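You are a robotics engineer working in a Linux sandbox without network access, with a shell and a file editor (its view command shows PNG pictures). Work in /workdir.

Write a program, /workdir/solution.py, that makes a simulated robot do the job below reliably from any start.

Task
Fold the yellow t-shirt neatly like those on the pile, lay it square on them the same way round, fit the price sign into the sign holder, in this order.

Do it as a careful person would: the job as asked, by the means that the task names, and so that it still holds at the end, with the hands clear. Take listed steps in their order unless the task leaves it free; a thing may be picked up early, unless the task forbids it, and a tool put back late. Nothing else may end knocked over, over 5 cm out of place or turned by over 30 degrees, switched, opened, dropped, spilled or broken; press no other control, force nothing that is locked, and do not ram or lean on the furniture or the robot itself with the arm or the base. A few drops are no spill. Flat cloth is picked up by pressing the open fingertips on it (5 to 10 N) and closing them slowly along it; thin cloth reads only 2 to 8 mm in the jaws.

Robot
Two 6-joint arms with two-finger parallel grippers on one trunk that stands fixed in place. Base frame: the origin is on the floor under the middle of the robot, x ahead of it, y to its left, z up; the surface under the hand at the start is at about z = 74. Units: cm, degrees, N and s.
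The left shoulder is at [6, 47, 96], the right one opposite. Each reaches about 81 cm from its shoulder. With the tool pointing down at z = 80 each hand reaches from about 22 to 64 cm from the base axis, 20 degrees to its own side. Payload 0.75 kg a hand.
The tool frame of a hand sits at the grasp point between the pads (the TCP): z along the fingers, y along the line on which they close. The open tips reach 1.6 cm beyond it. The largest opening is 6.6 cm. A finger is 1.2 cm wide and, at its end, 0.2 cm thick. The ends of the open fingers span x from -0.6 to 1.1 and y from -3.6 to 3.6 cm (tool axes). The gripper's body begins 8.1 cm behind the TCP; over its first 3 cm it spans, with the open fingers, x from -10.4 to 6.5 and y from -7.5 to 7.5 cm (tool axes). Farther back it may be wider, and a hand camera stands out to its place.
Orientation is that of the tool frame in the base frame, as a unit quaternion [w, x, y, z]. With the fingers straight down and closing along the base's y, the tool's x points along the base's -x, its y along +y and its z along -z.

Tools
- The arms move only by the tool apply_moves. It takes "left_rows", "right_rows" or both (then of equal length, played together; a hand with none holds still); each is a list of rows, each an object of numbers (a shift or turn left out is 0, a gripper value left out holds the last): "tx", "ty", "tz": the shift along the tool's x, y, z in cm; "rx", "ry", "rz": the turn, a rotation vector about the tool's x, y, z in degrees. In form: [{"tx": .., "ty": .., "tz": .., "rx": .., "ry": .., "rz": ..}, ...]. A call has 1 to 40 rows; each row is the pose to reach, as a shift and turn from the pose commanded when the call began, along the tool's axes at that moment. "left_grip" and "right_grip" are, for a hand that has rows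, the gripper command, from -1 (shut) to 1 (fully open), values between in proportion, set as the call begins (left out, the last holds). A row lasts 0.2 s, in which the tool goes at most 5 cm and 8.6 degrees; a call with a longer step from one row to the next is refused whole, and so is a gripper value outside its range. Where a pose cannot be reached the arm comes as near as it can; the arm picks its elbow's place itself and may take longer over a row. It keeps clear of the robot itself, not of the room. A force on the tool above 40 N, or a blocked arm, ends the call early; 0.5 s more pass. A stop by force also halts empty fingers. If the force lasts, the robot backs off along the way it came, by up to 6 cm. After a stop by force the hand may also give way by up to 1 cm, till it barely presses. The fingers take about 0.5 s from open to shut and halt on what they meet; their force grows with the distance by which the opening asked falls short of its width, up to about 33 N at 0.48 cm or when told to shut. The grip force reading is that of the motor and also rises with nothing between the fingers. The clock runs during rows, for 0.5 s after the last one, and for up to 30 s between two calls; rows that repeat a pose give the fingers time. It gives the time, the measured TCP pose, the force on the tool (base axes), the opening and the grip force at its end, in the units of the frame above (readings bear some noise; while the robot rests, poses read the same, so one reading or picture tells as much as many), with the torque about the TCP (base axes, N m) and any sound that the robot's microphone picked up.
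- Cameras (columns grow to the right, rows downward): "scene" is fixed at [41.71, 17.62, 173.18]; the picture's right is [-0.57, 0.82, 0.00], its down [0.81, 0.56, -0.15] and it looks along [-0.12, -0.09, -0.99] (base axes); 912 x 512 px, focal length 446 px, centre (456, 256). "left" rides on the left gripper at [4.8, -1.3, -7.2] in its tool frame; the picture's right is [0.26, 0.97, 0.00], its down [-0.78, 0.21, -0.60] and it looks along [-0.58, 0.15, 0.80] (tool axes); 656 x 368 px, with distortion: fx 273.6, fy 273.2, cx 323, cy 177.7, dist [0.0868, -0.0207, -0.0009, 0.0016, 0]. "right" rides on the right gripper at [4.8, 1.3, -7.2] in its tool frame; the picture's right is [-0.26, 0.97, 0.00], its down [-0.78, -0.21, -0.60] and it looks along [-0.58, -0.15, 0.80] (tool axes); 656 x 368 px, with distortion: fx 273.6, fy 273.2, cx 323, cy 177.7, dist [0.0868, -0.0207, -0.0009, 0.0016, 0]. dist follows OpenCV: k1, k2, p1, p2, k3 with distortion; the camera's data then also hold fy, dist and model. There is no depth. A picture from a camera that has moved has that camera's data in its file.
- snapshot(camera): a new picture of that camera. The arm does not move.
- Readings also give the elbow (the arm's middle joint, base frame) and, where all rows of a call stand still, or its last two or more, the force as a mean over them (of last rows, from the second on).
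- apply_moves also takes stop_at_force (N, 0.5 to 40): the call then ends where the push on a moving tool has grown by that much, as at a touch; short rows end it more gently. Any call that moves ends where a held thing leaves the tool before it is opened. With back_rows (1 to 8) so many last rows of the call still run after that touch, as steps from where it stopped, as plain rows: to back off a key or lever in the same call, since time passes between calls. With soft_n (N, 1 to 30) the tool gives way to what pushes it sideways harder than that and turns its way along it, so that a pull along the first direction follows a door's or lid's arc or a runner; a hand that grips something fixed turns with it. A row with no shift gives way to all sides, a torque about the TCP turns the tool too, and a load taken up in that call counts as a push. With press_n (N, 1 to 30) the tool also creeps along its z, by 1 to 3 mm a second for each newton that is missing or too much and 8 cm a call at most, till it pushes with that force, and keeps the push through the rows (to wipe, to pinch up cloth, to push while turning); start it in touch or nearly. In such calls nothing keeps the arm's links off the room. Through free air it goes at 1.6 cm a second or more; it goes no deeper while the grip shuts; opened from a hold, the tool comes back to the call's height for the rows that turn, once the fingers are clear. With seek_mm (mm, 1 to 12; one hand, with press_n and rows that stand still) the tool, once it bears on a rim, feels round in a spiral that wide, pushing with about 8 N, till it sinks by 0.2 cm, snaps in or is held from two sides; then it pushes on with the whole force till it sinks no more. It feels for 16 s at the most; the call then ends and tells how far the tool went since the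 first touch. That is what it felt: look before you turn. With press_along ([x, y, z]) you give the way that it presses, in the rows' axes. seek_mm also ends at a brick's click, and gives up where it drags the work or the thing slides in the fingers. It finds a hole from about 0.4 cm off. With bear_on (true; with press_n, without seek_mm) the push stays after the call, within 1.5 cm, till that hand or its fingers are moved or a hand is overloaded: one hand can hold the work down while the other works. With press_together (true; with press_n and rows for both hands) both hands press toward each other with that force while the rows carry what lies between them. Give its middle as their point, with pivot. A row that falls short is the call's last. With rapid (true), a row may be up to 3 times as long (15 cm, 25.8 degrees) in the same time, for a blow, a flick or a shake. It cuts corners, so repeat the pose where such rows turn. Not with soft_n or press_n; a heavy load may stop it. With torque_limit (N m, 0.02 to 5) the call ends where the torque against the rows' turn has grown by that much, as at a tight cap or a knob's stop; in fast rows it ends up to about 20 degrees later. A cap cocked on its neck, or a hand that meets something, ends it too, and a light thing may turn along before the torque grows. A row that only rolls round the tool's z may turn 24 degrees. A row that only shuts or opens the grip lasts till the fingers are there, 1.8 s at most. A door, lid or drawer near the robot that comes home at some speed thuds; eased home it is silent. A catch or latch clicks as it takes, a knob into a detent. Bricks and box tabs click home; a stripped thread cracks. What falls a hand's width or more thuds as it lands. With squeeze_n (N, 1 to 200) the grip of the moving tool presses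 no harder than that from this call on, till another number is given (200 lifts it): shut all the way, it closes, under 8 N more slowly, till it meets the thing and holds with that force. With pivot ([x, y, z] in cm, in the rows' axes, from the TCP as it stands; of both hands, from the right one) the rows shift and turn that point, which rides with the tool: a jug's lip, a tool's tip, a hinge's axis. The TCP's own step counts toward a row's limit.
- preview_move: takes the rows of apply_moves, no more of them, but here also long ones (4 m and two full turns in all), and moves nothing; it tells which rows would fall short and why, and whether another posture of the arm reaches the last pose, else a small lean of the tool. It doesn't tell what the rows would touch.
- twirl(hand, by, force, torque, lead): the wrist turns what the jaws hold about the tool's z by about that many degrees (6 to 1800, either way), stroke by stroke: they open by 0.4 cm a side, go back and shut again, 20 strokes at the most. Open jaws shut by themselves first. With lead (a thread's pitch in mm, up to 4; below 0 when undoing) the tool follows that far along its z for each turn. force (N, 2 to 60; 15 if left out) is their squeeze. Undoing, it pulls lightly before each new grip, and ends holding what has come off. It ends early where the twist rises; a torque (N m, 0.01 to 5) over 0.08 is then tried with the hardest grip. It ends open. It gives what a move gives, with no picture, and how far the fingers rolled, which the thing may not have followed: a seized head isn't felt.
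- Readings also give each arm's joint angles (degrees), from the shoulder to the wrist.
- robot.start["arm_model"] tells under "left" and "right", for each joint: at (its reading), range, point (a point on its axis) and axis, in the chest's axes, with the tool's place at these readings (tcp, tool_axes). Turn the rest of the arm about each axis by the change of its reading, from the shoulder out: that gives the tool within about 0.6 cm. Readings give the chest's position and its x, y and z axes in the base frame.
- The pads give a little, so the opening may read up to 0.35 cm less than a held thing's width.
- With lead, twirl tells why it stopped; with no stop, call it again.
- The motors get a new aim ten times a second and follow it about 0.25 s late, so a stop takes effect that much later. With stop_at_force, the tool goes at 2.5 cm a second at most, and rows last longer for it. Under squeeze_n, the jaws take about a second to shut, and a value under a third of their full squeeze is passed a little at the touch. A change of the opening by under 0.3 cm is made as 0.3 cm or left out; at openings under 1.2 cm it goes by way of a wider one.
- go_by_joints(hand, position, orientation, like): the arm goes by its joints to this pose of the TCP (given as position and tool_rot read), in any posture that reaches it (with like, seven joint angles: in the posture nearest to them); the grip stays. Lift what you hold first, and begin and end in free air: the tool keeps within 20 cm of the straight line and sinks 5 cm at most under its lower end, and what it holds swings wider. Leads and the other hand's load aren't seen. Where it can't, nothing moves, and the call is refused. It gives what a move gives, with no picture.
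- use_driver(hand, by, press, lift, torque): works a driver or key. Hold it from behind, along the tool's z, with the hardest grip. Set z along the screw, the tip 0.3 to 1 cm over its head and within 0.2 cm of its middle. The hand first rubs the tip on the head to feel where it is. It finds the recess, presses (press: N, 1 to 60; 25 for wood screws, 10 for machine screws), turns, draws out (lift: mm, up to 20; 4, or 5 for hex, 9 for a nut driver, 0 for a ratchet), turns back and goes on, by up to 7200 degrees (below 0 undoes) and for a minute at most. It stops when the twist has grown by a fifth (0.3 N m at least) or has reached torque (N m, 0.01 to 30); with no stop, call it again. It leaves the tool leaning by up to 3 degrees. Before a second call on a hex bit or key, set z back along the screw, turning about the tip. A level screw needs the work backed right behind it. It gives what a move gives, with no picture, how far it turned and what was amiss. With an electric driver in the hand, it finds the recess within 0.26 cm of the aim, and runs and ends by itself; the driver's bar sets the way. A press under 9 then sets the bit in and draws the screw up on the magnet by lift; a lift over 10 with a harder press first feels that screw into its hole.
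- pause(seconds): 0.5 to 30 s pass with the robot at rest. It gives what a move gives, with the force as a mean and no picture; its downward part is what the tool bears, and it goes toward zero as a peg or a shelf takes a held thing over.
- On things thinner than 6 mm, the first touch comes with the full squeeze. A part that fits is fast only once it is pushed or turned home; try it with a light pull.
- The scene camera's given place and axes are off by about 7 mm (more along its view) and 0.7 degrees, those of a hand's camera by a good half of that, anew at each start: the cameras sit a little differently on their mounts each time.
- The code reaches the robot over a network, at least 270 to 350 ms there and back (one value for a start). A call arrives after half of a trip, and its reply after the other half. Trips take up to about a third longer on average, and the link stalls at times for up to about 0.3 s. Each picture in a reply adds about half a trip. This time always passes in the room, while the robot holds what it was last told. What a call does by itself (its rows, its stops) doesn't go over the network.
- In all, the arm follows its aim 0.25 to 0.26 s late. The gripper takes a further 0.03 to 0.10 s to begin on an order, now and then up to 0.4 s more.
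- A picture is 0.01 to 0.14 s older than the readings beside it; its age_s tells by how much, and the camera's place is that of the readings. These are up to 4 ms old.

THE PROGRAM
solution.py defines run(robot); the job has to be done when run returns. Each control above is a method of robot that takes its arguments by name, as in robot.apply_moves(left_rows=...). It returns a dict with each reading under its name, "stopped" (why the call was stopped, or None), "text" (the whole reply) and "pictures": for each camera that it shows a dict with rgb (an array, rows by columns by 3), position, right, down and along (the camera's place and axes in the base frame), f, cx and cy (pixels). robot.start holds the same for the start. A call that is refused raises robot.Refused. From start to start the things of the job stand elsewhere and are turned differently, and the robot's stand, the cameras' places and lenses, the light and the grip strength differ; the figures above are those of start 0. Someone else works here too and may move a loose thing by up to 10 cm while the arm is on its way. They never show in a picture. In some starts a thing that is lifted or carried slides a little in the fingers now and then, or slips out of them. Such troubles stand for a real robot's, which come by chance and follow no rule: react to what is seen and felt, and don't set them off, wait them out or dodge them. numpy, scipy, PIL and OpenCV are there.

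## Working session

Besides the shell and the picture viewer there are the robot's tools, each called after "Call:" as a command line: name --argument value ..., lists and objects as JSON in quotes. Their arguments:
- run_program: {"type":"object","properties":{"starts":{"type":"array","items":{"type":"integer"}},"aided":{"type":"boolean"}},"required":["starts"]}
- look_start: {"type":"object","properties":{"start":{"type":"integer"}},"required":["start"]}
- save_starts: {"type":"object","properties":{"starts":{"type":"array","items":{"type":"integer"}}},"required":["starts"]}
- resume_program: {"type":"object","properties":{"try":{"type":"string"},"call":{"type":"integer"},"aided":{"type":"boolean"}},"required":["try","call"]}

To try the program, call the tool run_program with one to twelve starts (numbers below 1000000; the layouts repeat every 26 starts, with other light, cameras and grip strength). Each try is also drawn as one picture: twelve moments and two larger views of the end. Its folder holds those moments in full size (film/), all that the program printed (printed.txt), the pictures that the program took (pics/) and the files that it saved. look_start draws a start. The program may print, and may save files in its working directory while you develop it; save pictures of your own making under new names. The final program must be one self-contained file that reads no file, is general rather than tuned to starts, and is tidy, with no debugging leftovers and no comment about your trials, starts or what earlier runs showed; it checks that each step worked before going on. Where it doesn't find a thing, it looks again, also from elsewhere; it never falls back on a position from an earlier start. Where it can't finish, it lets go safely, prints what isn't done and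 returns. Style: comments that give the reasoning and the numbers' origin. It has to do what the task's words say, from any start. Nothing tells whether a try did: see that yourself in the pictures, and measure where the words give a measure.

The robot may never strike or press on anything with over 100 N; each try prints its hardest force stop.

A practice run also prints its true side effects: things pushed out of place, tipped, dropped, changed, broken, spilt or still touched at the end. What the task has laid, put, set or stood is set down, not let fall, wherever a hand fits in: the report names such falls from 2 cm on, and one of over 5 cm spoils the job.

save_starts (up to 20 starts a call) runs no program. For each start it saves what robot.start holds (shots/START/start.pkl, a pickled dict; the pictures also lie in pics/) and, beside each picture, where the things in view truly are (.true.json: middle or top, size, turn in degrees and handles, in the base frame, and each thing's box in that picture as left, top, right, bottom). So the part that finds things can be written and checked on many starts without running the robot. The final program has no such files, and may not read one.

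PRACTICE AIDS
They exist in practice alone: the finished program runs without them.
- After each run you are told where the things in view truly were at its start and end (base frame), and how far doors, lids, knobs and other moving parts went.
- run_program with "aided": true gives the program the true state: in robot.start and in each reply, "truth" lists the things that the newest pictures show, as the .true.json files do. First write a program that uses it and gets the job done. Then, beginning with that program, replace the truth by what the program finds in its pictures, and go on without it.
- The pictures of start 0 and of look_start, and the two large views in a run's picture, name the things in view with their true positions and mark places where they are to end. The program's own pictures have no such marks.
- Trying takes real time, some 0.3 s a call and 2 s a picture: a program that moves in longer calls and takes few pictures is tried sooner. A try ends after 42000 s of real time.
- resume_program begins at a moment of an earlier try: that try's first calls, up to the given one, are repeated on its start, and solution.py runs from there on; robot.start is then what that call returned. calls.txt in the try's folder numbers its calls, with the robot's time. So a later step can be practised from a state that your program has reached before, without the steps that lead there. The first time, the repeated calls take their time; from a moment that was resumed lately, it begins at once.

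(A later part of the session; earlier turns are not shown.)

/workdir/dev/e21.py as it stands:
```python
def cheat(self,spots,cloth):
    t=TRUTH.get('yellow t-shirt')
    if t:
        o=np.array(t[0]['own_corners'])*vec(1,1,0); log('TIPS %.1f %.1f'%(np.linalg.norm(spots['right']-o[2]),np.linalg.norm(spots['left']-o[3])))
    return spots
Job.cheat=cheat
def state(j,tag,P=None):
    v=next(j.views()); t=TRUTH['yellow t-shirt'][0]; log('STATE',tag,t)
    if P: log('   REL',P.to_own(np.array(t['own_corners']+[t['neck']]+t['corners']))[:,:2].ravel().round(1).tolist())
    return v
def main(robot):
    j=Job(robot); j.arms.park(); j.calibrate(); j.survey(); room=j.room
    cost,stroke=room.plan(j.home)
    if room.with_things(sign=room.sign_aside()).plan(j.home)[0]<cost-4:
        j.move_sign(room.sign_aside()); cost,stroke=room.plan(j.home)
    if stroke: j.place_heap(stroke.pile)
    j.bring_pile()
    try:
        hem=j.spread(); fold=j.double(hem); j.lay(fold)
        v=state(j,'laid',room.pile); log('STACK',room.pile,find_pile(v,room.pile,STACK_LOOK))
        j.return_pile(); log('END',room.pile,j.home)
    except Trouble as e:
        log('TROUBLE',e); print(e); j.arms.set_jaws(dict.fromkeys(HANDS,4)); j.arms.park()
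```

```bash
cd /workdir && cat mk.sh && wc -l src/*.py dev/e21.py && cat src/p1*.py src/p2*.py
```

```text
#!/bin/sh
cd /workdir; cat src/p1.py src/p2.py src/p3.py src/p4.py src/p5.py src/p6.py src/dev.py dev/$1.py > solution.py
   44 src/dev.py
  111 src/p1.py
  276 src/p2.py
  372 src/p3.py
  235 src/p4.py
  399 src/p5.py
  124 src/p6.py
   23 dev/e21.py
 1584 total
"""Fold the yellow t-shirt, lay it on the pile, then fit the price sign into its holder.

Units are cm, degrees and N, in the base frame. A "heading" is an angle about the vertical,
0 being straight ahead.
"""
import copy
from typing import NamedTuple

import cv2
import numpy as np
from scipy import ndimage
from scipy.optimize import least_squares, minimize
from scipy.spatial.transform import Rotation as Rot

TABLE = 74.0
HANDS = ("left", "right")
SHOULDER = {"left": np.array([6.0, 47.0, 96.0]), "right": np.array([6.0, -47.0, 96.0])}
UP = np.array([0.0, 0.0, 1.0])
TIP = 1.6                       # the fingertips' reach beyond the TCP

# Sizes of the things, as measured on them.
PILE_LONG, PILE_WIDE, PILE_TOP = 22.9, 18.9, 78.2
STACK_TOP = 81.5                # with the folded shirt on it
SIGN_WIDE, SIGN_THICK, SIGN_HIGH = 5.0, 1.2, 5.0
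HOLDER_LONG, HOLDER_WIDE, HOLDER_TOP = 8.1, 4.3, 76.0
SLOT_LONG, SLOT_WIDE, SLOT_FLOOR = 5.3, 1.5, 74.6
MAY_STAY = (3.6, 22.0)          # a pile moved and turned by less is safely within 5 cm and 30 degrees

# The shirt is doubled across first. Both long folds then come from one move: it hangs from its
# right crease and is laid on the pile with a turn of direction at the left crease.
HALF = 23.3                     # from the hem to the pinches that make two equal halves
SEAM = 13.8                     # from the middle to the pinches at the side seams
SLEEVE = 22.3                   # from the middle to the pinches at the sleeves' ends
CREASE = 9.3                    # from the middle to the long folds, half the pile's width
NEAR_PINCH, FAR_PINCH = 2.4, 18.3   # from the cross fold to the left and the right hand's pinch
TRAIL = 29.0                    # the doubled shirt is laid over this way, so that it trails flat


class Trouble(Exception):
    """A step did not work; the message says what was seen or felt."""


# ---------------------------------------------------------------- geometry

def vec(*values):
    return np.array(values, float)


def at(point, z):
    """The point moved to height z."""
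    return vec(point[0], point[1], z)


def unit(v):
    return v / np.linalg.norm(v)


def way(heading):
    angle = np.radians(heading)
    return np.stack([np.cos(angle), np.sin(angle), 0 * angle], -1)


def heading_of(v):
    return np.degrees(np.arctan2(v[..., 1], v[..., 0]))


def wrap(angle):
    return (angle + 180) % 360 - 180


def nearest_turn(angle, target, period=180):
    """The angle, plus whole periods, that is nearest to the target."""
    return angle + period * round((target - angle) / period)


def ramp(x, zero, one):
    return np.clip((x - zero) / (one - zero), 0, 1)


def combinations(*ranges):
    return np.stack(np.meshgrid(*ranges, indexing="ij"), -1).reshape(-1, len(ranges)).astype(float)


class Place:
    """A point on the table with a heading: the frame in which a flat thing is described."""

    def __init__(self, origin, heading):
        self.origin, self.heading = at(origin, 0), float(heading)
        self.ahead, self.left = way(heading), way(heading + 90)

    def __call__(self, ahead, left=0.0, z=0.0):
        return self.origin + self.ahead * ahead + self.left * left + UP * z

    def to_base(self, points):
        return self.origin + points @ np.array([self.ahead, self.left, UP])

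    def to_own(self, points):
        return (points - self.origin) @ np.array([self.ahead, self.left, UP]).T

    def gap(self, other):
        """How far another place is from this one, and by how much it is turned."""
        return np.linalg.norm(other.origin - self.origin), abs(wrap(other.heading - self.heading))

    def near(self, other, cm, degrees):
        return bool(np.all(np.array(self.gap(other)) <= (cm, degrees)))

    def outside(self, points, long, wide):
        """How far points lie outside a rectangle about the origin; negative within it."""
        own = np.abs(self.to_own(points))
        return np.maximum(own[..., 0] - long / 2, own[..., 1] - wide / 2)


# ---------------------------------------------------------------- arms

UPPER_ARM, FOREARM, HAND = 30.59, 30.0, 20.0      # from the robot's arm model


def aim(heading, tilt=0.0):
    """The tool pointing down, then tipped toward the heading; its jaws close level, across it."""
    z = way(heading) * np.sin(np.radians(tilt)) - UP * np.cos(np.radians(tilt))
    y = way(heading + 90)
    return Rot.from_matrix(np.stack([np.cross(y, z), y, z], 1))


def bearing(hand, point):
    return heading_of(point - SHOULDER[hand])


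def distance(hand, points):
    return np.linalg.norm((points - SHOULDER[hand])[..., :2], axis=-1)


def reach(z, tilt=None):
    """How far from its shoulder a hand gets at height z, with that tilt or else with the best.

    The shoulder's stop leaves the elbow 30.23 out and at z = 100.65 at the lowest.
    """
    if tilt is None:
        return 30.23 + np.sqrt(np.maximum((FOREARM + HAND) ** 2 - (z - 100.65) ** 2, 0))
    t = np.radians(tilt)
    return 30.23 + HAND * np.sin(t) + np.sqrt(np.maximum(FOREARM ** 2 - (z + HAND * np.cos(t) - 100.65) ** 2, 0))


def forearm(hand, point, turn):
    """For a pose of the tool: the reach to spare (cm) and the direction of the forearm."""
    wrist = point - HAND * turn.apply(UP) - SHOULDER[hand]
    out, span = np.hypot(*wrist[:2]), np.linalg.norm(wrist)
    rise = np.arctan2(wrist[2], out)
    straight = UPPER_ARM + FOREARM
    spare = straight - span if rise > np.radians(8.75) else FOREARM - np.hypot(out - 30.23, wrist[2] - 4.65)
    span = min(span, straight - 0.01)
    rise += np.arccos((UPPER_ARM ** 2 + span ** 2 - FOREARM ** 2) / (2 * UPPER_ARM * span))
    return spare, unit(wrist - UPPER_ARM * (unit(at(wrist, 0)) * np.cos(rise) + UP * np.sin(rise)))


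def posture(hand, point, turn):
    """The reach to spare (cm) and the bend of the wrist (degrees, below 0 if bent upward)."""
    spare, direction = forearm(hand, point, turn)
    along = turn.apply(UP)
    bend = np.degrees(np.arccos(np.clip(direction @ along, -1, 1)))
    return spare, np.copysign(bend, np.cross(direction, along) @ way(bearing(hand, point) + 90))


def swung(pose, pivot, axis, angle):
    turn = Rot.from_rotvec(axis * angle, degrees=True)
    return pivot + turn.apply(pose[0] - pivot), turn * pose[1]


def rolled(hand, pose, angle):
    """The pose after a turn of the forearm about its length."""
    return swung(pose, pose[0] - HAND * pose[1].apply(UP), forearm(hand, *pose)[1], angle)


def true_pose(hand, read, errors):
    """Where a tool is that is read at a pose, given the errors (waist, forearm, x, y) of its arm."""
    point, turn = swung(rolled(hand, read, errors[1]), SHOULDER[hand], UP, errors[0])
    return point + at(errors[2:], 0), turn


def read_pose(hand, true, errors):
    return rolled(hand, swung((true[0] - at(errors[2:], 0), true[1]), SHOULDER[hand], UP, -errors[0]), -errors[1])


def leaned(hand, point, turn, spare=1.2, wish=0.0):
    """The pose, with the tool tipped away from the shoulder enough to reach the point, and on
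    to the lean wished for as long as the wrist stays bent: a straight one may roll the forearm over."""
    axis, options = way(bearing(hand, point) - 90), []
    for lean in np.arange(0, 125, 1.5):
        option = Rot.from_rotvec(axis * lean, degrees=True) * turn
        room, bend = posture(hand, point, option)
        if bend < 114:                            # the wrist's stop is at 126
            if room >= spare and (lean >= wish or bend < 16):
                return point, option
            options.append((room, lean, option))
    return point, max(options)[2]


def radial(hand, point, tilt=0.0, twist=0.0):
    """The easiest pose at a point: the tool in the arm's own plane, twisted about its length."""
    return leaned(hand, point, aim(bearing(hand, point) + twist), wish=tilt)


def carrying(hand, point, tilt=0.0, twist=0.0):
    """A pose for carrying cloth, aimed higher by the sag of the arm: 2 cm when it is stretched."""
    return radial(hand, point + UP * 2 * ramp(distance(hand, point), 50, 78), tilt, np.clip(twist, -110, 110))


def touching(point, heading, tilt):
    """The pose in which both fingertips rest on a surface at that point."""
    turn = aim(heading, tilt)
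    return point - TIP * turn.apply(UP) + UP * 0.5 * np.sin(np.radians(tilt)), turn


def level(hand, point, heading, least=0.0):
    """Heading and tilt for fingertips resting at a point, as near as can be to the heading wished
    for or its opposite. Beyond 50 degrees of tilt the hand's camera would touch the surface."""
    outward, options = bearing(hand, point), []
    for heading in np.linspace(nearest_turn(heading, outward), outward, 9):
        for tilt in np.arange(least, 48, 2.5):
            spare, bend = posture(hand, *touching(point, heading, tilt))
            if spare >= 1 and abs(bend) > 12:
                return heading, tilt
            options.append((spare, heading, tilt))
    return max(options)[1:]


def between(hand, a, b, share):
    """A pose on the way from a to b. Lean and twist are blended as seen from the arm's plane,
    for a nearly straight wrist that has to lean sideways makes the forearm roll over."""
    def parts(point, turn):
        own = Rot.from_euler("z", -bearing(hand, point), degrees=True) * turn * aim(0).inv()
        x, y, z = own.apply(UP)
        lean = vec(-y, x, 0) * np.arccos(np.clip(z, -1, 1)) / max(np.hypot(x, y), 1e-9)
        return lean + UP * (Rot.from_rotvec(lean).inv() * own).as_rotvec()[2]

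    point = a[0] + (b[0] - a[0]) * share
    mixed = parts(*a) * (1 - share) + parts(*b) * share
    return point, (Rot.from_euler("z", bearing(hand, point), degrees=True) * Rot.from_rotvec(at(mixed, 0))
                   * Rot.from_rotvec(UP * mixed[2]) * aim(0))


class Arms:
    """Moves the hands through poses (point, rotation) given in the base frame."""

    def __init__(self, robot):
        self.robot, self.reply = robot, robot.start
        self.errors = {hand: np.zeros(4) for hand in HANDS}
        self.aimed = {hand: self.pose(hand) for hand in HANDS}

    def reading(self, hand):
        w, x, y, z = self.reply[hand + "_tool_rot"]
        return np.array(self.reply[hand + "_position"], float), Rot.from_quat([x, y, z, w])

    def pose(self, hand):
        return true_pose(hand, self.reading(hand), self.errors[hand])

    def told(self, hand, pose):
        return read_pose(hand, pose, self.errors[hand])

    def set_errors(self, hand, errors):
        self.aimed[hand] = true_pose(hand, self.told(hand, self.aimed[hand]), errors)
        self.errors[hand] = errors

    def lag(self, hand):
        """Where the hand is, less where it is told to be: the soft joints trail and sag."""
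        return self.pose(hand)[0] - self.aimed[hand][0]

    def opening(self, hand):
        return self.reply[hand + "_opening"]

    def play(self, rows, jaws=None, **options):
        """One row for each pose, jaws being openings in cm. True if all rows ran to their end."""
        for first in range(0, len(next(iter(rows.values()))), 40):
            call = {hand + "_grip": float(np.clip(width / 3.3 - 1, -1, 1)) for hand, width in (jaws or {}).items()}
            for hand, poses in rows.items():
                origin, axes = self.told(hand, self.aimed[hand])
                steps = [[*axes.inv().apply(point - origin), *(axes.inv() * turn).as_rotvec(degrees=True)]
                         for point, turn in (self.told(hand, pose) for pose in poses[first:first + 40])]
                call[hand + "_rows"] = [dict(zip(("tx", "ty", "tz", "rx", "ry", "rz"), np.round(step, 3).tolist()))
                                        for step in steps]
            self.reply = self.robot.apply_moves(**call, **options)
            cut = bool(self.reply["stopped"]) or "out of reach" in self.reply["text"]
            for hand, poses in rows.items():
                self.aimed[hand] = poses[first:first + 40][-1]
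            self.note(rows)  #DEV
            for hand in rows:
                if cut or "press_n" in options:
                    self.aimed[hand] = self.pose(hand)
            if cut:
                return False
        return True

    def cut_up(self, routes, step, keep_in_reach):
        rows = {hand: [] for hand in routes}
        last = dict(self.aimed)
        for goals in zip(*routes.values()):
            goals = dict(zip(routes, goals))
            # A row may turn by 8.6 degrees at most.
            count = max(max(np.linalg.norm(point - last[hand][0]) / step,
                            np.degrees((last[hand][1].inv() * turn).magnitude()) / 7.5)
                        for hand, (point, turn) in goals.items())
            count = max(1, int(np.ceil(count - 1e-6)))
            for hand, goal in goals.items():
                for i in range(1, count):
                    pose = between(hand, last[hand], goal, i / count)
                    short = keep_in_reach and posture(hand, *pose)[0] < 0.8
                    rows[hand].append(leaned(hand, *pose, spare=0.8) if short else pose)
                rows[hand].append(goal)
            last.update(goals)
        return rows

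    def move(self, routes, jaws=None, step=4.5, hold=0, **options):
        """Take each hand along its list of poses, in rows of that step, then hold for some rows.

        A call ends at a row that falls short, so the rest is sent again; not so after a collision.
        """
        routes = self.cut_up(routes, step, True)
        for _ in range(4):
            rows = self.cut_up(routes, step, False)
            if self.play({hand: poses + poses[-1:] * hold for hand, poses in rows.items()}, jaws, **options):
                return True
            misses = sum(np.linalg.norm([point - self.pose(hand)[0] for point, _ in poses], axis=1)
                         for hand, poses in routes.items())
            rest = misses.argmin() + 2
            if self.reply["stopped"] or rest >= len(misses):
                break
            routes = {hand: poses[rest:] for hand, poses in routes.items()}
        return False

    def go(self, hand, *poses, jaws=None, **options):
        return self.move({hand: poses}, None if jaws is None else {hand: jaws}, **options)

    def settle(self, hand, pose, tries=3, **options):
        """Go to a pose, then aim past it by as much as the hand trails."""
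        self.go(hand, pose, **options)
        for _ in range(tries):
            miss = pose[0] - self.pose(hand)[0]
            if np.linalg.norm(miss) < 0.15:
                break
            self.go(hand, (self.aimed[hand][0] + 0.8 * miss, pose[1]), hold=1)

    def trim(self, points):
        """Aim past these points by as much as the hands miss them."""
        self.move({hand: [leaned(hand, self.aimed[hand][0] + 0.9 * (point - self.pose(hand)[0]), self.aimed[hand][1], 0.3)]
                   for hand, point in points.items()}, step=1.5)

    def touch_down(self, poses, jaws):
        """Bring the open fingertips from above to where they just touch, at these poses."""
        self.move({hand: [leaned(hand, point + UP * height, turn, 0.6) for height in (7, 2.4)]
                   for hand, (point, turn) in poses.items()}, jaws)
        self.move({hand: [(point - at(self.lag(hand), -0.3), turn)] for hand, (point, turn) in poses.items()}, step=0.8)

    def lift(self, hands, height, **options):
        return self.move({hand: [leaned(hand, self.aimed[hand][0] + UP * height, self.aimed[hand][1])] for hand in hands}, **options)

    def set_jaws(self, jaws, **options):
        return self.play({hand: [self.aimed[hand]] for hand in jaws}, jaws, **options)

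    def pressing(self, hand, force):
        """The options for a call that presses straight down."""
        return {"press_n": force, "press_along": self.aimed[hand][1].inv().apply(-UP).tolist()}

    def jump(self, hand, pose):
        """Go by the joints, elbow up and forearm unrolled; this also frees a locked, straight arm."""
        point, turn = self.told(hand, pose)
        x, y, z, w = turn.as_quat().tolist()
        waist = bearing(hand, pose[0]) * (1 if hand == "right" else -1)
        try:
            self.reply = self.robot.go_by_joints(hand=hand, position=point.tolist(), orientation=[w, x, y, z],
                                                 like=[float(waist), 0, 0, 90, 0, float(posture(hand, *pose)[1]), 0])
        except self.robot.Refused:
            self.go(hand, pose)
            return
        self.aimed[hand] = self.pose(hand) if self.reply["stopped"] else pose
        self.note([hand])  #DEV

    def park(self, hands=HANDS):
        """Lift the hands and swing them out to the sides, out of the scene camera's view."""
        lifts = {hand: [leaned(hand, at(self.aimed[hand][0], max(self.aimed[hand][0][2], 96)), self.aimed[hand][1])]
                 for hand in hands if self.pose(hand)[0][2] < 95}
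        if lifts:
            self.move(lifts)
        for hand in hands:
            pose = radial(hand, SHOULDER[hand] + way(30 if hand == "left" else -30) * 30 + UP * 14)
            if np.linalg.norm(self.pose(hand)[0] - pose[0]) > 5:
                self.jump(hand, pose)
```

```bash
cd /workdir && cat src/p3*.py
```

```text
# ---------------------------------------------------------------- pictures

class Camera:
    """The camera of a picture, shifted and turned from where the picture says it is."""

    def __init__(self, picture, shift=np.zeros(3), turn=Rot.identity()):
        self.position = np.array(picture["position"], float) + shift
        self.axes = turn.apply([picture["right"], picture["down"], picture["along"]])
        self.focal = vec(picture["f"], picture.get("fy", picture["f"]))
        self.centre = vec(picture["cx"], picture["cy"])
        self.dist = picture.get("dist")

    def project(self, points):
        own = (points - self.position) @ self.axes.T
        xy = own[..., :2] / np.maximum(own[..., 2:], 1e-3)
        if self.dist is not None:
            k1, k2, p1, p2, k3 = self.dist
            x, y = xy[..., 0], xy[..., 1]
            r2 = np.minimum(x * x + y * y, 3.0)       # the model folds back beyond the picture
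            radial = 1 + k1 * r2 + k2 * r2 ** 2 + k3 * r2 ** 3
            xy = np.stack([x * radial + 2 * p1 * x * y + p2 * (r2 + 2 * x * x),
                           y * radial + p1 * (r2 + 2 * y * y) + 2 * p2 * x * y], -1)
        return xy * self.focal + self.centre


class View(Camera):
    """A picture, sorted into the colours of the job."""

    def __init__(self, picture, shift=np.zeros(3), turn=Rot.identity()):
        super().__init__(picture, shift, turn)
        # Colour ratios are taken relative to the green table's, which cancels the camera's
        # colour cast and most of the shadows.
        rgb = cv2.GaussianBlur(picture["rgb"].astype(np.float32), (0, 0), 0.7)
        r, g, b = np.moveaxis(np.log(rgb + 4), -1, 0)
        ratios = np.stack([r - g, b - g, g], -1)
        greenish = (r - g < -0.1) & (b - g < -0.05) & (rgb[..., 1] > 50)
        table_colour = np.median(ratios[greenish], axis=0) if greenish.mean() > 0.02 else vec(-0.19, -0.25, 4.8)
        red, blue, light = np.moveaxis(ratios - table_colour, -1, 0).astype(np.float32)
        # Clusters as (red, blue): table (0, 0), cloth (0.4, -0.4), holder (0.7, -0.05), sign and
        # robot (0.3, 0.2), the print's mountain (0.1, 0.6) and sun (1.05, -0.15).
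        neutral = ramp(blue + 0.5 * red, 0.08, 0.26) * ramp(red, 0.60, 0.45) * ramp(blue - red, 0.45, 0.30)
        self.maps = {
            "table": ramp(red, 0.26, 0.10) * ramp(red, -0.26, -0.16) * ramp(blue, 0.20, 0.10),
            "cloth": ramp(red, 0.12, 0.30) * ramp(blue + 1.3 * np.maximum(red - 0.42, 0), -0.05, -0.25),
            "holder": ramp(red, 0.25, 0.55) * ramp(blue, -0.32, -0.20) * ramp(light, -0.15, -0.35),
            "grey": neutral * ramp(light, 0.25, 0.05),
            "sign": ramp(red, 0.06, 0.24) * ramp(red, 0.60, 0.45) * ramp(blue, -0.15, -0.02) * ramp(light, -0.1, -0.4),
            "mountain": ramp(blue, 0.35, 0.50) * ramp(light, -1.0, -0.8),
            "sun": ramp(red, 0.75, 0.90) * ramp(light, -0.65, -0.50),
            "light": light,
        }

    def sample(self, colour, points):
        """How much the picture shows of a colour at these points; NaN where they are out of view."""
        uv = self.project(points)
        return ndimage.map_coordinates(self.maps[colour], [uv[..., 1], uv[..., 0]], order=1, cval=np.nan)

    def sees(self, points):
        return ~np.isnan(self.sample("table", points))


class Chart:
    """A grid over the ground that the arms can reach, to see pictures as from straight above."""
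    STEP = 0.25
    POINTS = np.stack(np.meshgrid(np.arange(15, 95, STEP), np.arange(-50, 75, STEP), 0.0, indexing="ij"), -1)[:, :, 0]

    @classmethod
    def of(cls, view, colour, z):
        return view.sample(colour, cls.POINTS + UP * z)

    @classmethod
    def cells(cls, points):
        cells = np.round((points - cls.POINTS[0, 0])[..., :2] / cls.STEP).astype(np.int32)
        return np.clip(cells, 0, np.array(cls.POINTS.shape[:2], np.int32) - 1)

    @classmethod
    def read(cls, chart, points):
        return chart[tuple(np.moveaxis(cls.cells(points), -1, 0))]

    @classmethod
    def blobs(cls, mask, least):
        """The connected parts of at least that area (cm2), each as its points, largest first."""
        labels, count = ndimage.label(mask)
        sizes = np.bincount(labels.ravel(), minlength=count + 1) * cls.STEP ** 2
        return [cls.POINTS[labels == k] for k in np.argsort(-sizes) if k and sizes[k] >= least]


class Outline:
    """The edge of an upright prism, to be matched against the edge of a colour in a picture.

    corners run counter-clockwise in the thing's own frame. A side that faces the camera ends in
    the picture at the thing's foot, any other at its top.
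    """

    def __init__(self, colour, corners, foot, top, closed=True, spacing=0.5):
        corners = np.array(corners, float)
        points, normals = [], []
        for a, b in list(zip(corners, np.roll(corners, -1, 0)))[:None if closed else -1]:
            count = max(1, round(np.linalg.norm(b - a) / spacing))
            points += [[*(a + (b - a) * (i + 0.5) / count), 0] for i in range(count)]
            normals += [unit(vec(b[1] - a[1], a[0] - b[0], 0))] * count
        self.colour, self.foot, self.top = colour, foot, top
        self.corners, self.points, self.normals = np.pad(corners, ((0, 0), (0, 1))), np.array(points), np.array(normals)

    def edge(self, view, place):
        """Points along the edge as the camera sees it, and the outward directions there."""
        points = place.to_base(self.points)
        normals = place.to_base(self.normals) - place.origin
        points[:, 2] = np.where(np.sum((view.position - points) * normals, -1) > 0, self.foot, self.top)
        return points, normals

    def contrast(self, view, place, band):
        """Per edge point, the colour's share just inside minus just outside; NaN if unseen."""
        points, normals = self.edge(view, place)
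        steps = np.array([-1, -0.6, -0.2, 0.2, 0.6, 1])[:, None, None] * band
        shares = view.sample(self.colour, points + normals * steps)
        return shares[:3].mean(0) - shares[3:].mean(0)

    def match(self, view, place, band):
        """The share of the edge that is in view, and its mean contrast there."""
        contrast = self.contrast(view, place, band)
        seen = ~np.isnan(contrast)
        return seen.mean(), contrast[seen].mean() if seen.any() else 0.0


class Block(Outline):
    """The outline of a small box, whose upright edges are a large part of what is seen."""

    def edge(self, view, place):
        rays = np.vstack([place.to_base(self.corners + UP * z) for z in (self.foot, self.top)]) - view.position
        level = view.position + rays * (self.top - view.position[2]) / rays[:, 2:]
        hull = level[cv2.convexHull(level[:, :2].astype(np.float32), returnPoints=False).ravel()]
        sides = np.roll(hull, -1, 0) - hull
        lengths = np.linalg.norm(sides, axis=1)
        along = (np.arange(len(self.points)) + 0.5) / len(self.points) * lengths.sum()
        side = np.searchsorted(np.cumsum(lengths), along)
        ahead = sides[side] / lengths[side, None]
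        return hull[side] + ahead * (along - (np.cumsum(lengths) - lengths)[side])[:, None], np.cross(ahead, UP)


def descend(cost, start, steps):
    start = np.array(start, float)
    simplex = np.vstack([start, start + np.diag(steps)])
    return minimize(cost, start, method="Nelder-Mead",
                    options={"initial_simplex": simplex, "xatol": 0.01, "fatol": 0.01})


def fit(view, outlines, guesses, bands):
    """The place, near one of the guesses, where the outlines match best; bands narrow in turn."""
    def cost(x, band):
        return -sum(np.nansum(outline.contrast(view, Place(x, x[2]), band)) for outline in outlines)

    size = np.linalg.norm(outlines[0].points, axis=1).mean()
    found = sorted(([*guess.origin[:2], guess.heading] for guess in guesses), key=lambda x: cost(x, bands[0]))[:4]
    for band in bands:
        fits = [descend(lambda x: cost(x, band), x, [band, band, np.degrees(band / size)]) for x in found]
        found = [min(fits, key=lambda result: result.fun).x]
    return Place(found[0], found[0][2])


def box(long, wide):
    return [(-long / 2, -wide / 2), (long / 2, -wide / 2), (long / 2, wide / 2), (-long / 2, wide / 2)]


def mirrored(right_half):
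    return right_half + [(ahead, -left) for ahead, left in right_half[::-1]]


def print_outlines(neck, z):
    """The sun and the blue mountain on the chest, for a shirt with its neck points that far ahead."""
    sun = [(neck - 12 + 1.5 * np.cos(a), -2.35 + 1.5 * np.sin(a)) for a in np.arange(12) * np.pi / 6]
    mountain = [(neck - 17.2, 0.3), (neck - 15.3, -0.6), (neck - 13, 1.0), (neck - 13, 2.4), (neck - 17.2, 5.2)]
    return [Outline("sun", sun, z, z), Outline("mountain", mountain, z, z)]


# A folded shirt from above, about the middle of its box, collar ahead.
FOLDED = mirrored([(-11, -4), (-10.3, -8.4), (0, -8.9), (8.8, -9), (9.6, -6.9), (11, -5.1), (9.9, -2)])
PILE_LOOK = [Outline("cloth", FOLDED, TABLE + 1, PILE_TOP - 0.3), *print_outlines(11, PILE_TOP)]
STACK_LOOK = [Outline("cloth", FOLDED, TABLE + 1, STACK_TOP - 1.5), *print_outlines(11, STACK_TOP)]
# The spread shirt's lower half, about the middle of its hem.
FLAT_LOOK = [Outline("cloth", [(20, 15.5), (0, 15.5), (0, -15.5), (20, -15.5)], TABLE, TABLE + 0.4, closed=False)]
# The shirt doubled across, about the middle of that fold: the fold and the print.
NECK = 21.5
FOLD_LOOK = [Outline("cloth", [(6, 15.5), (0, 15.5), (0, -15.5), (6, -15.5)], TABLE, TABLE + 1, closed=False)]
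PRINT_LOOK = print_outlines(NECK, TABLE + 1)
HOLDER_LOOK = [Block("holder", box(HOLDER_LONG, HOLDER_WIDE), TABLE + 0.5, HOLDER_TOP, spacing=0.25)]
# The lower half of the standing sign mirrors the table's green.
SIGN_LOOK = [Block("sign", box(SIGN_WIDE, SIGN_THICK), TABLE + SIGN_HIGH / 2, TABLE + SIGN_HIGH, spacing=0.2)]
FALLEN_SIGN_LOOK = [Block("sign", box(SIGN_WIDE, SIGN_HIGH), TABLE + SIGN_THICK / 2, TABLE + SIGN_THICK, spacing=0.3)]


def fingertip_offset(view, empty, tip, along):
    """Where a picture shows the shut fingers' tip, less where it is read; None if it is hidden.

    The fingers are the grey wedge that the picture without hands doesn't show.
    """
    ray = tip - view.position
    place = Place(tip, heading_of(along - ray * along[2] / ray[2]))
    steps = np.arange(-6, 6, 0.1)
    own = np.stack(np.meshgrid(steps, steps, tip[2], indexing="ij"), -1)[:, :, 0]
    points = place.to_base(own)
    labels, count = ndimage.label(ndimage.binary_opening(view.sample("grey", points) - empty.sample("grey", points) > 0.4))
    if not count:
        return None
    wedge = own[labels == np.bincount(labels.ravel())[1:].argmax() + 1]
    back = wedge[:, 0].max() - wedge[:, 0]
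    end = wedge[back < 0.25].mean(0)
    # The wedge widens by 0.9 cm for each cm; the gripper's body, if it hides the tip, is blunt.
    widths = [np.ptp(wedge[back < depth, 1]) for depth in (0.55, 1.55)]
    if widths[0] > 1.3 or not 0.8 < widths[1] < 3 or not view.sees(place(end[0] + 1, end[1], tip[2])[None])[0]:
        return None
    return place(end[0] + 0.3, end[1]) - place.origin


def fit_errors(picture, sightings):
    """The errors of the scene camera (shift, turn) and of both arms, from sightings of fingertips.

    A sighting is (hand, pose as read, the tip's pixel). An arm's waist and forearm are read
    wrongly by angles that cancel at the tip when the tool points down, 64 cm from the waist's
    axis and 20 cm from the forearm's; with a straight wrist the tip is up to 3 cm off.
    """
    def misfit(x):
        camera = Camera(picture, x[:3], Rot.from_rotvec(x[3:6], degrees=True))
        errors = dict(zip(HANDS, x[6:].reshape(2, 4)))
        terms = [x[:6] / vec(0.6, 0.6, 1.0, 0.6, 0.6, 0.6)]
        for waist, roll, dx, dy in errors.values():
            terms.append([waist / 1.3, (roll + 3.2 * waist) / 0.6, dx / 0.3, dy / 0.3])
        for hand, read, pixel in sightings:
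            point, turn = true_pose(hand, read, errors[hand])
            tip = point + TIP * turn.apply(UP)
            off = (camera.project(tip) - pixel) / camera.focal * (camera.position - tip)[2] / 0.15
            terms.append(off / (1 + off @ off / 9) ** 0.25)       # a stray sighting counts less
        return np.concatenate(terms)

    x = least_squares(misfit, np.zeros(14)).x
    return (x[:3], Rot.from_rotvec(x[3:6], degrees=True)), dict(zip(HANDS, x[6:].reshape(2, 4)))


# ---------------------------------------------------------------- finding things

def table_top(view, z=TABLE):
    """The part of the chart at height z that has the table behind it."""
    green = Chart.blobs(Chart.of(view, "table", z) > 0.5, 30)
    mask = np.zeros(Chart.POINTS.shape[:2], np.uint8)
    if green:
        cells = Chart.cells(np.vstack([part for part in green if len(part) > len(green[0]) / 8]))
        cv2.fillConvexPoly(mask, cv2.convexHull(cells[:, ::-1].copy()), 1)
    return mask > 0


def best_small_thing(view, looks, blobs, band):
    """Fit each look to each blob. Gives the place and look that stand out best, or None."""
    found = []
    for blob in blobs:
        for look in looks:
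            place = fit(view, look, [Place(blob.mean(0), heading) for heading in range(0, 180, 15)], (2 * band, band))
            seen, contrast = look[0].match(view, place, 2 * band)
            points, normals = look[0].edge(view, place)
            on_table = np.nanmean(view.sample("table", points + normals)) if seen else 0
            if seen > 0.7 and contrast > 0.48 and on_table > 0.4:
                found.append((contrast + 0.3 * on_table, place, look))
    return max(found, key=lambda option: option[0])[1:] if found else None


def find_holder(view):
    brown = ndimage.binary_opening(Chart.of(view, "holder", HOLDER_TOP) > 0.5) & table_top(view, HOLDER_TOP)
    brown &= distance("right", Chart.POINTS) < 85
    blobs = [blob for blob in Chart.blobs(brown, 8) if len(blob) * Chart.STEP ** 2 < 70]
    found = best_small_thing(view, [HOLDER_LOOK], blobs, 0.4)
    return found and Place(found[0].origin, nearest_turn(found[0].heading, 90))


def find_sign(view, holder):
    """The sign's place and whether it stands; None if it isn't seen."""
    dark = (Chart.of(view, "sign", TABLE + 4) > 0.5) & ndimage.binary_erosion(table_top(view, TABLE + 4), iterations=2)
    dark &= (holder.outside(Chart.POINTS, HOLDER_LONG, HOLDER_WIDE) > 0) & (distance("right", Chart.POINTS) < 85)
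    blobs = [blob for blob in Chart.blobs(ndimage.binary_opening(dark), 2.5) if len(blob) * Chart.STEP ** 2 < 45]
    found = best_small_thing(view, [SIGN_LOOK, FALLEN_SIGN_LOOK], blobs, 0.35)
    return found and (found[0], found[1] is SIGN_LOOK)


def find_pile(view, near=None, look=PILE_LOOK):
    """The pile's place, collar ahead: anywhere, or within 12 cm of where it was."""
    cloth = ndimage.binary_fill_holes(Chart.of(view, "cloth", PILE_TOP) > 0.5)
    spots = Chart.POINTS[::8, ::8][ndimage.binary_dilation(cloth, iterations=16)[::8, ::8]]
    headings = range(-180, 180, 12) if near is None else near.heading + np.arange(-36, 37, 12)
    suns = [blob.mean(0) for blob in Chart.blobs(Chart.of(view, "sun", PILE_TOP) > 0.5, 2) if len(blob) < 300]
    guesses = [Place(sun + way(heading) + 2.35 * way(heading + 90), heading) for sun in suns for heading in headings]
    guesses += [Place(spot, heading) for spot in spots for heading in headings if abs(wrap(heading)) < 50]
    guesses = [guess for guess in guesses if near is None or np.linalg.norm(guess.origin - near.origin) < 12]
    if not guesses:
        return None
    place = fit(view, look, guesses, (2, 1, 0.5))
    seen, contrast = look[0].match(view, place, 1)
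    return place if seen > 0.3 and contrast > 0.4 else None


def around(place, spread, turn):
    """Places within that many cm and degrees of a place."""
    steps = np.arange(-spread, spread + 0.1, 2)
    return [Place(place(ahead, left), place.heading + angle)
            for ahead in steps for left in steps for angle in np.arange(-turn, turn + 0.1, 6)]


def loose_cloth(view, pile):
    """The points of the table that the loose shirt covers in the picture, or None."""
    cloth = ndimage.binary_opening(ndimage.binary_fill_holes(Chart.of(view, "cloth", TABLE) > 0.5), iterations=2)
    hidden = np.zeros(cloth.shape, np.uint8)
    corners = np.pad(box(PILE_LONG + 2, PILE_WIDE + 2), ((0, 0), (0, 1)))
    rays = np.vstack([pile.to_base(corners + UP * z) for z in (TABLE, PILE_TOP)]) - view.position
    shadow = view.position + rays * (TABLE - view.position[2]) / rays[:, 2:]
    cv2.fillConvexPoly(hidden, cv2.convexHull(Chart.cells(shadow)[:, ::-1].copy()), 1)
    blobs = Chart.blobs(cloth & (hidden == 0) & table_top(view), 25)
    return blobs[0] if blobs else None


def sleeve_ends(cloth, skew=0.0):
    """The right and the left sleeve's end: the two points of the cloth that lie farthest apart.

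    With a skew, the right one is the outermost in a direction turned by that angle.
    """
    hull = cloth[cv2.convexHull(cloth[:, :2].astype(np.float32), returnPoints=False).ravel()]
    gaps = np.linalg.norm(hull[:, None] - hull, axis=-1)
    right, left = sorted(hull[list(np.unravel_index(gaps.argmax(), gaps.shape))], key=lambda end: end[1])
    return hull[(hull @ way(heading_of(right - left) + skew)).argmax()], left


def whole_in_view(view, cloth):
    return all(view.sees(cloth + way(heading) * 1.5 + UP * TABLE).all() for heading in (0, 90, 180, 270))


def blob_near(view, colour, z, point, radius):
    """The largest patch of a colour whose middle is near a point, or None."""
    blobs = Chart.blobs(Chart.of(view, colour, z) > 0.5, 2)
    return next((blob for blob in blobs if np.linalg.norm(blob.mean(0) - at(point, 0)) < radius), None)


def find_flat(view, guess):
    """The middle of the line for the cross fold, if the shirt lies spread out about there."""
    hem = fit(view, FLAT_LOOK, around(Place(guess(-HALF), guess.heading), 8, 18), (2, 1, 0.5))
    seen, contrast = FLAT_LOOK[0].match(view, hem, 1)
    mountain = blob_near(view, "mountain", TABLE + 1, hem(27, 2.5), 7)
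    covered = np.nanmean(view.sample("table", hem.to_base(combinations((8, 16, 24, 27), range(-10, 11, 5), [TABLE]))) < 0.5)
    log('FLAT', guess, hem, seen, contrast, covered, None if mountain is None else np.percentile(hem.to_own(mountain)[:, :2], [5, 50], axis=0).ravel())  #DEV
    if seen < 0.5 or contrast < 0.4 or covered < 0.9:
        return None
    if mountain is None:
        # The shoulders, which were not held up, may lie flopped over the print. A shirt that is
        # rolled up hides it too, but is short and lies askew.
        line = Place(hem(HALF), hem.heading)
        return line if guess.to_own(line.origin)[0] < 5.5 and guess.gap(line)[1] < 14 else None
    # The mountain's foot is 25.5 cm from the hem, unless the hem is tucked under.
    tucked = 25.5 - np.percentile(hem.to_own(mountain)[:, 0], 5)
    return Place(hem(HALF - tucked * (tucked > 1.5)), hem.heading)


def find_doubled(view, guess):
    """If the shirt lies neatly doubled about there: the middles of its fold and its neck, and the
    point of the right crease where the shoulder ends on the hem."""
    rough = around(fit(view, FOLD_LOOK + PRINT_LOOK, around(guess, 6, 12), (2,)), 2, 0)
    fold, chest = fit(view, FOLD_LOOK, rough, (1, 0.5)), fit(view, PRINT_LOOK, rough, (1, 0.5))
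    length, aside, _ = fold.to_own(chest(NECK - 14)) + vec(14, 0, 0)
    matches = [FOLD_LOOK[0].match(view, fold, 1), PRINT_LOOK[1].match(view, chest, 1)]
    # Beside the sloping shoulder, the cloth's edge is the hem's.
    ray = combinations(np.arange(12, 26, 0.25), [aside - 12], [TABLE + 0.3])
    hem = ray[np.argmax(np.append(view.sample("table", fold.to_base(ray))[:-1], 1) > 0.5), 0]
    log('DOUBLED', guess, fold, length, aside, hem, chest.heading - fold.heading, np.ravel(matches))  #DEV
    if not (all(seen > 0.5 and contrast > 0.3 for seen, contrast in matches) and 19 < length < 25.5 and abs(aside) < 4.5):
        return None
    # At the crease the shoulder has fallen 2.6 cm below the neck.
    return fold, fold(length, aside), fold(min(length - 3.3, hem - 1.5), aside - CREASE)
```

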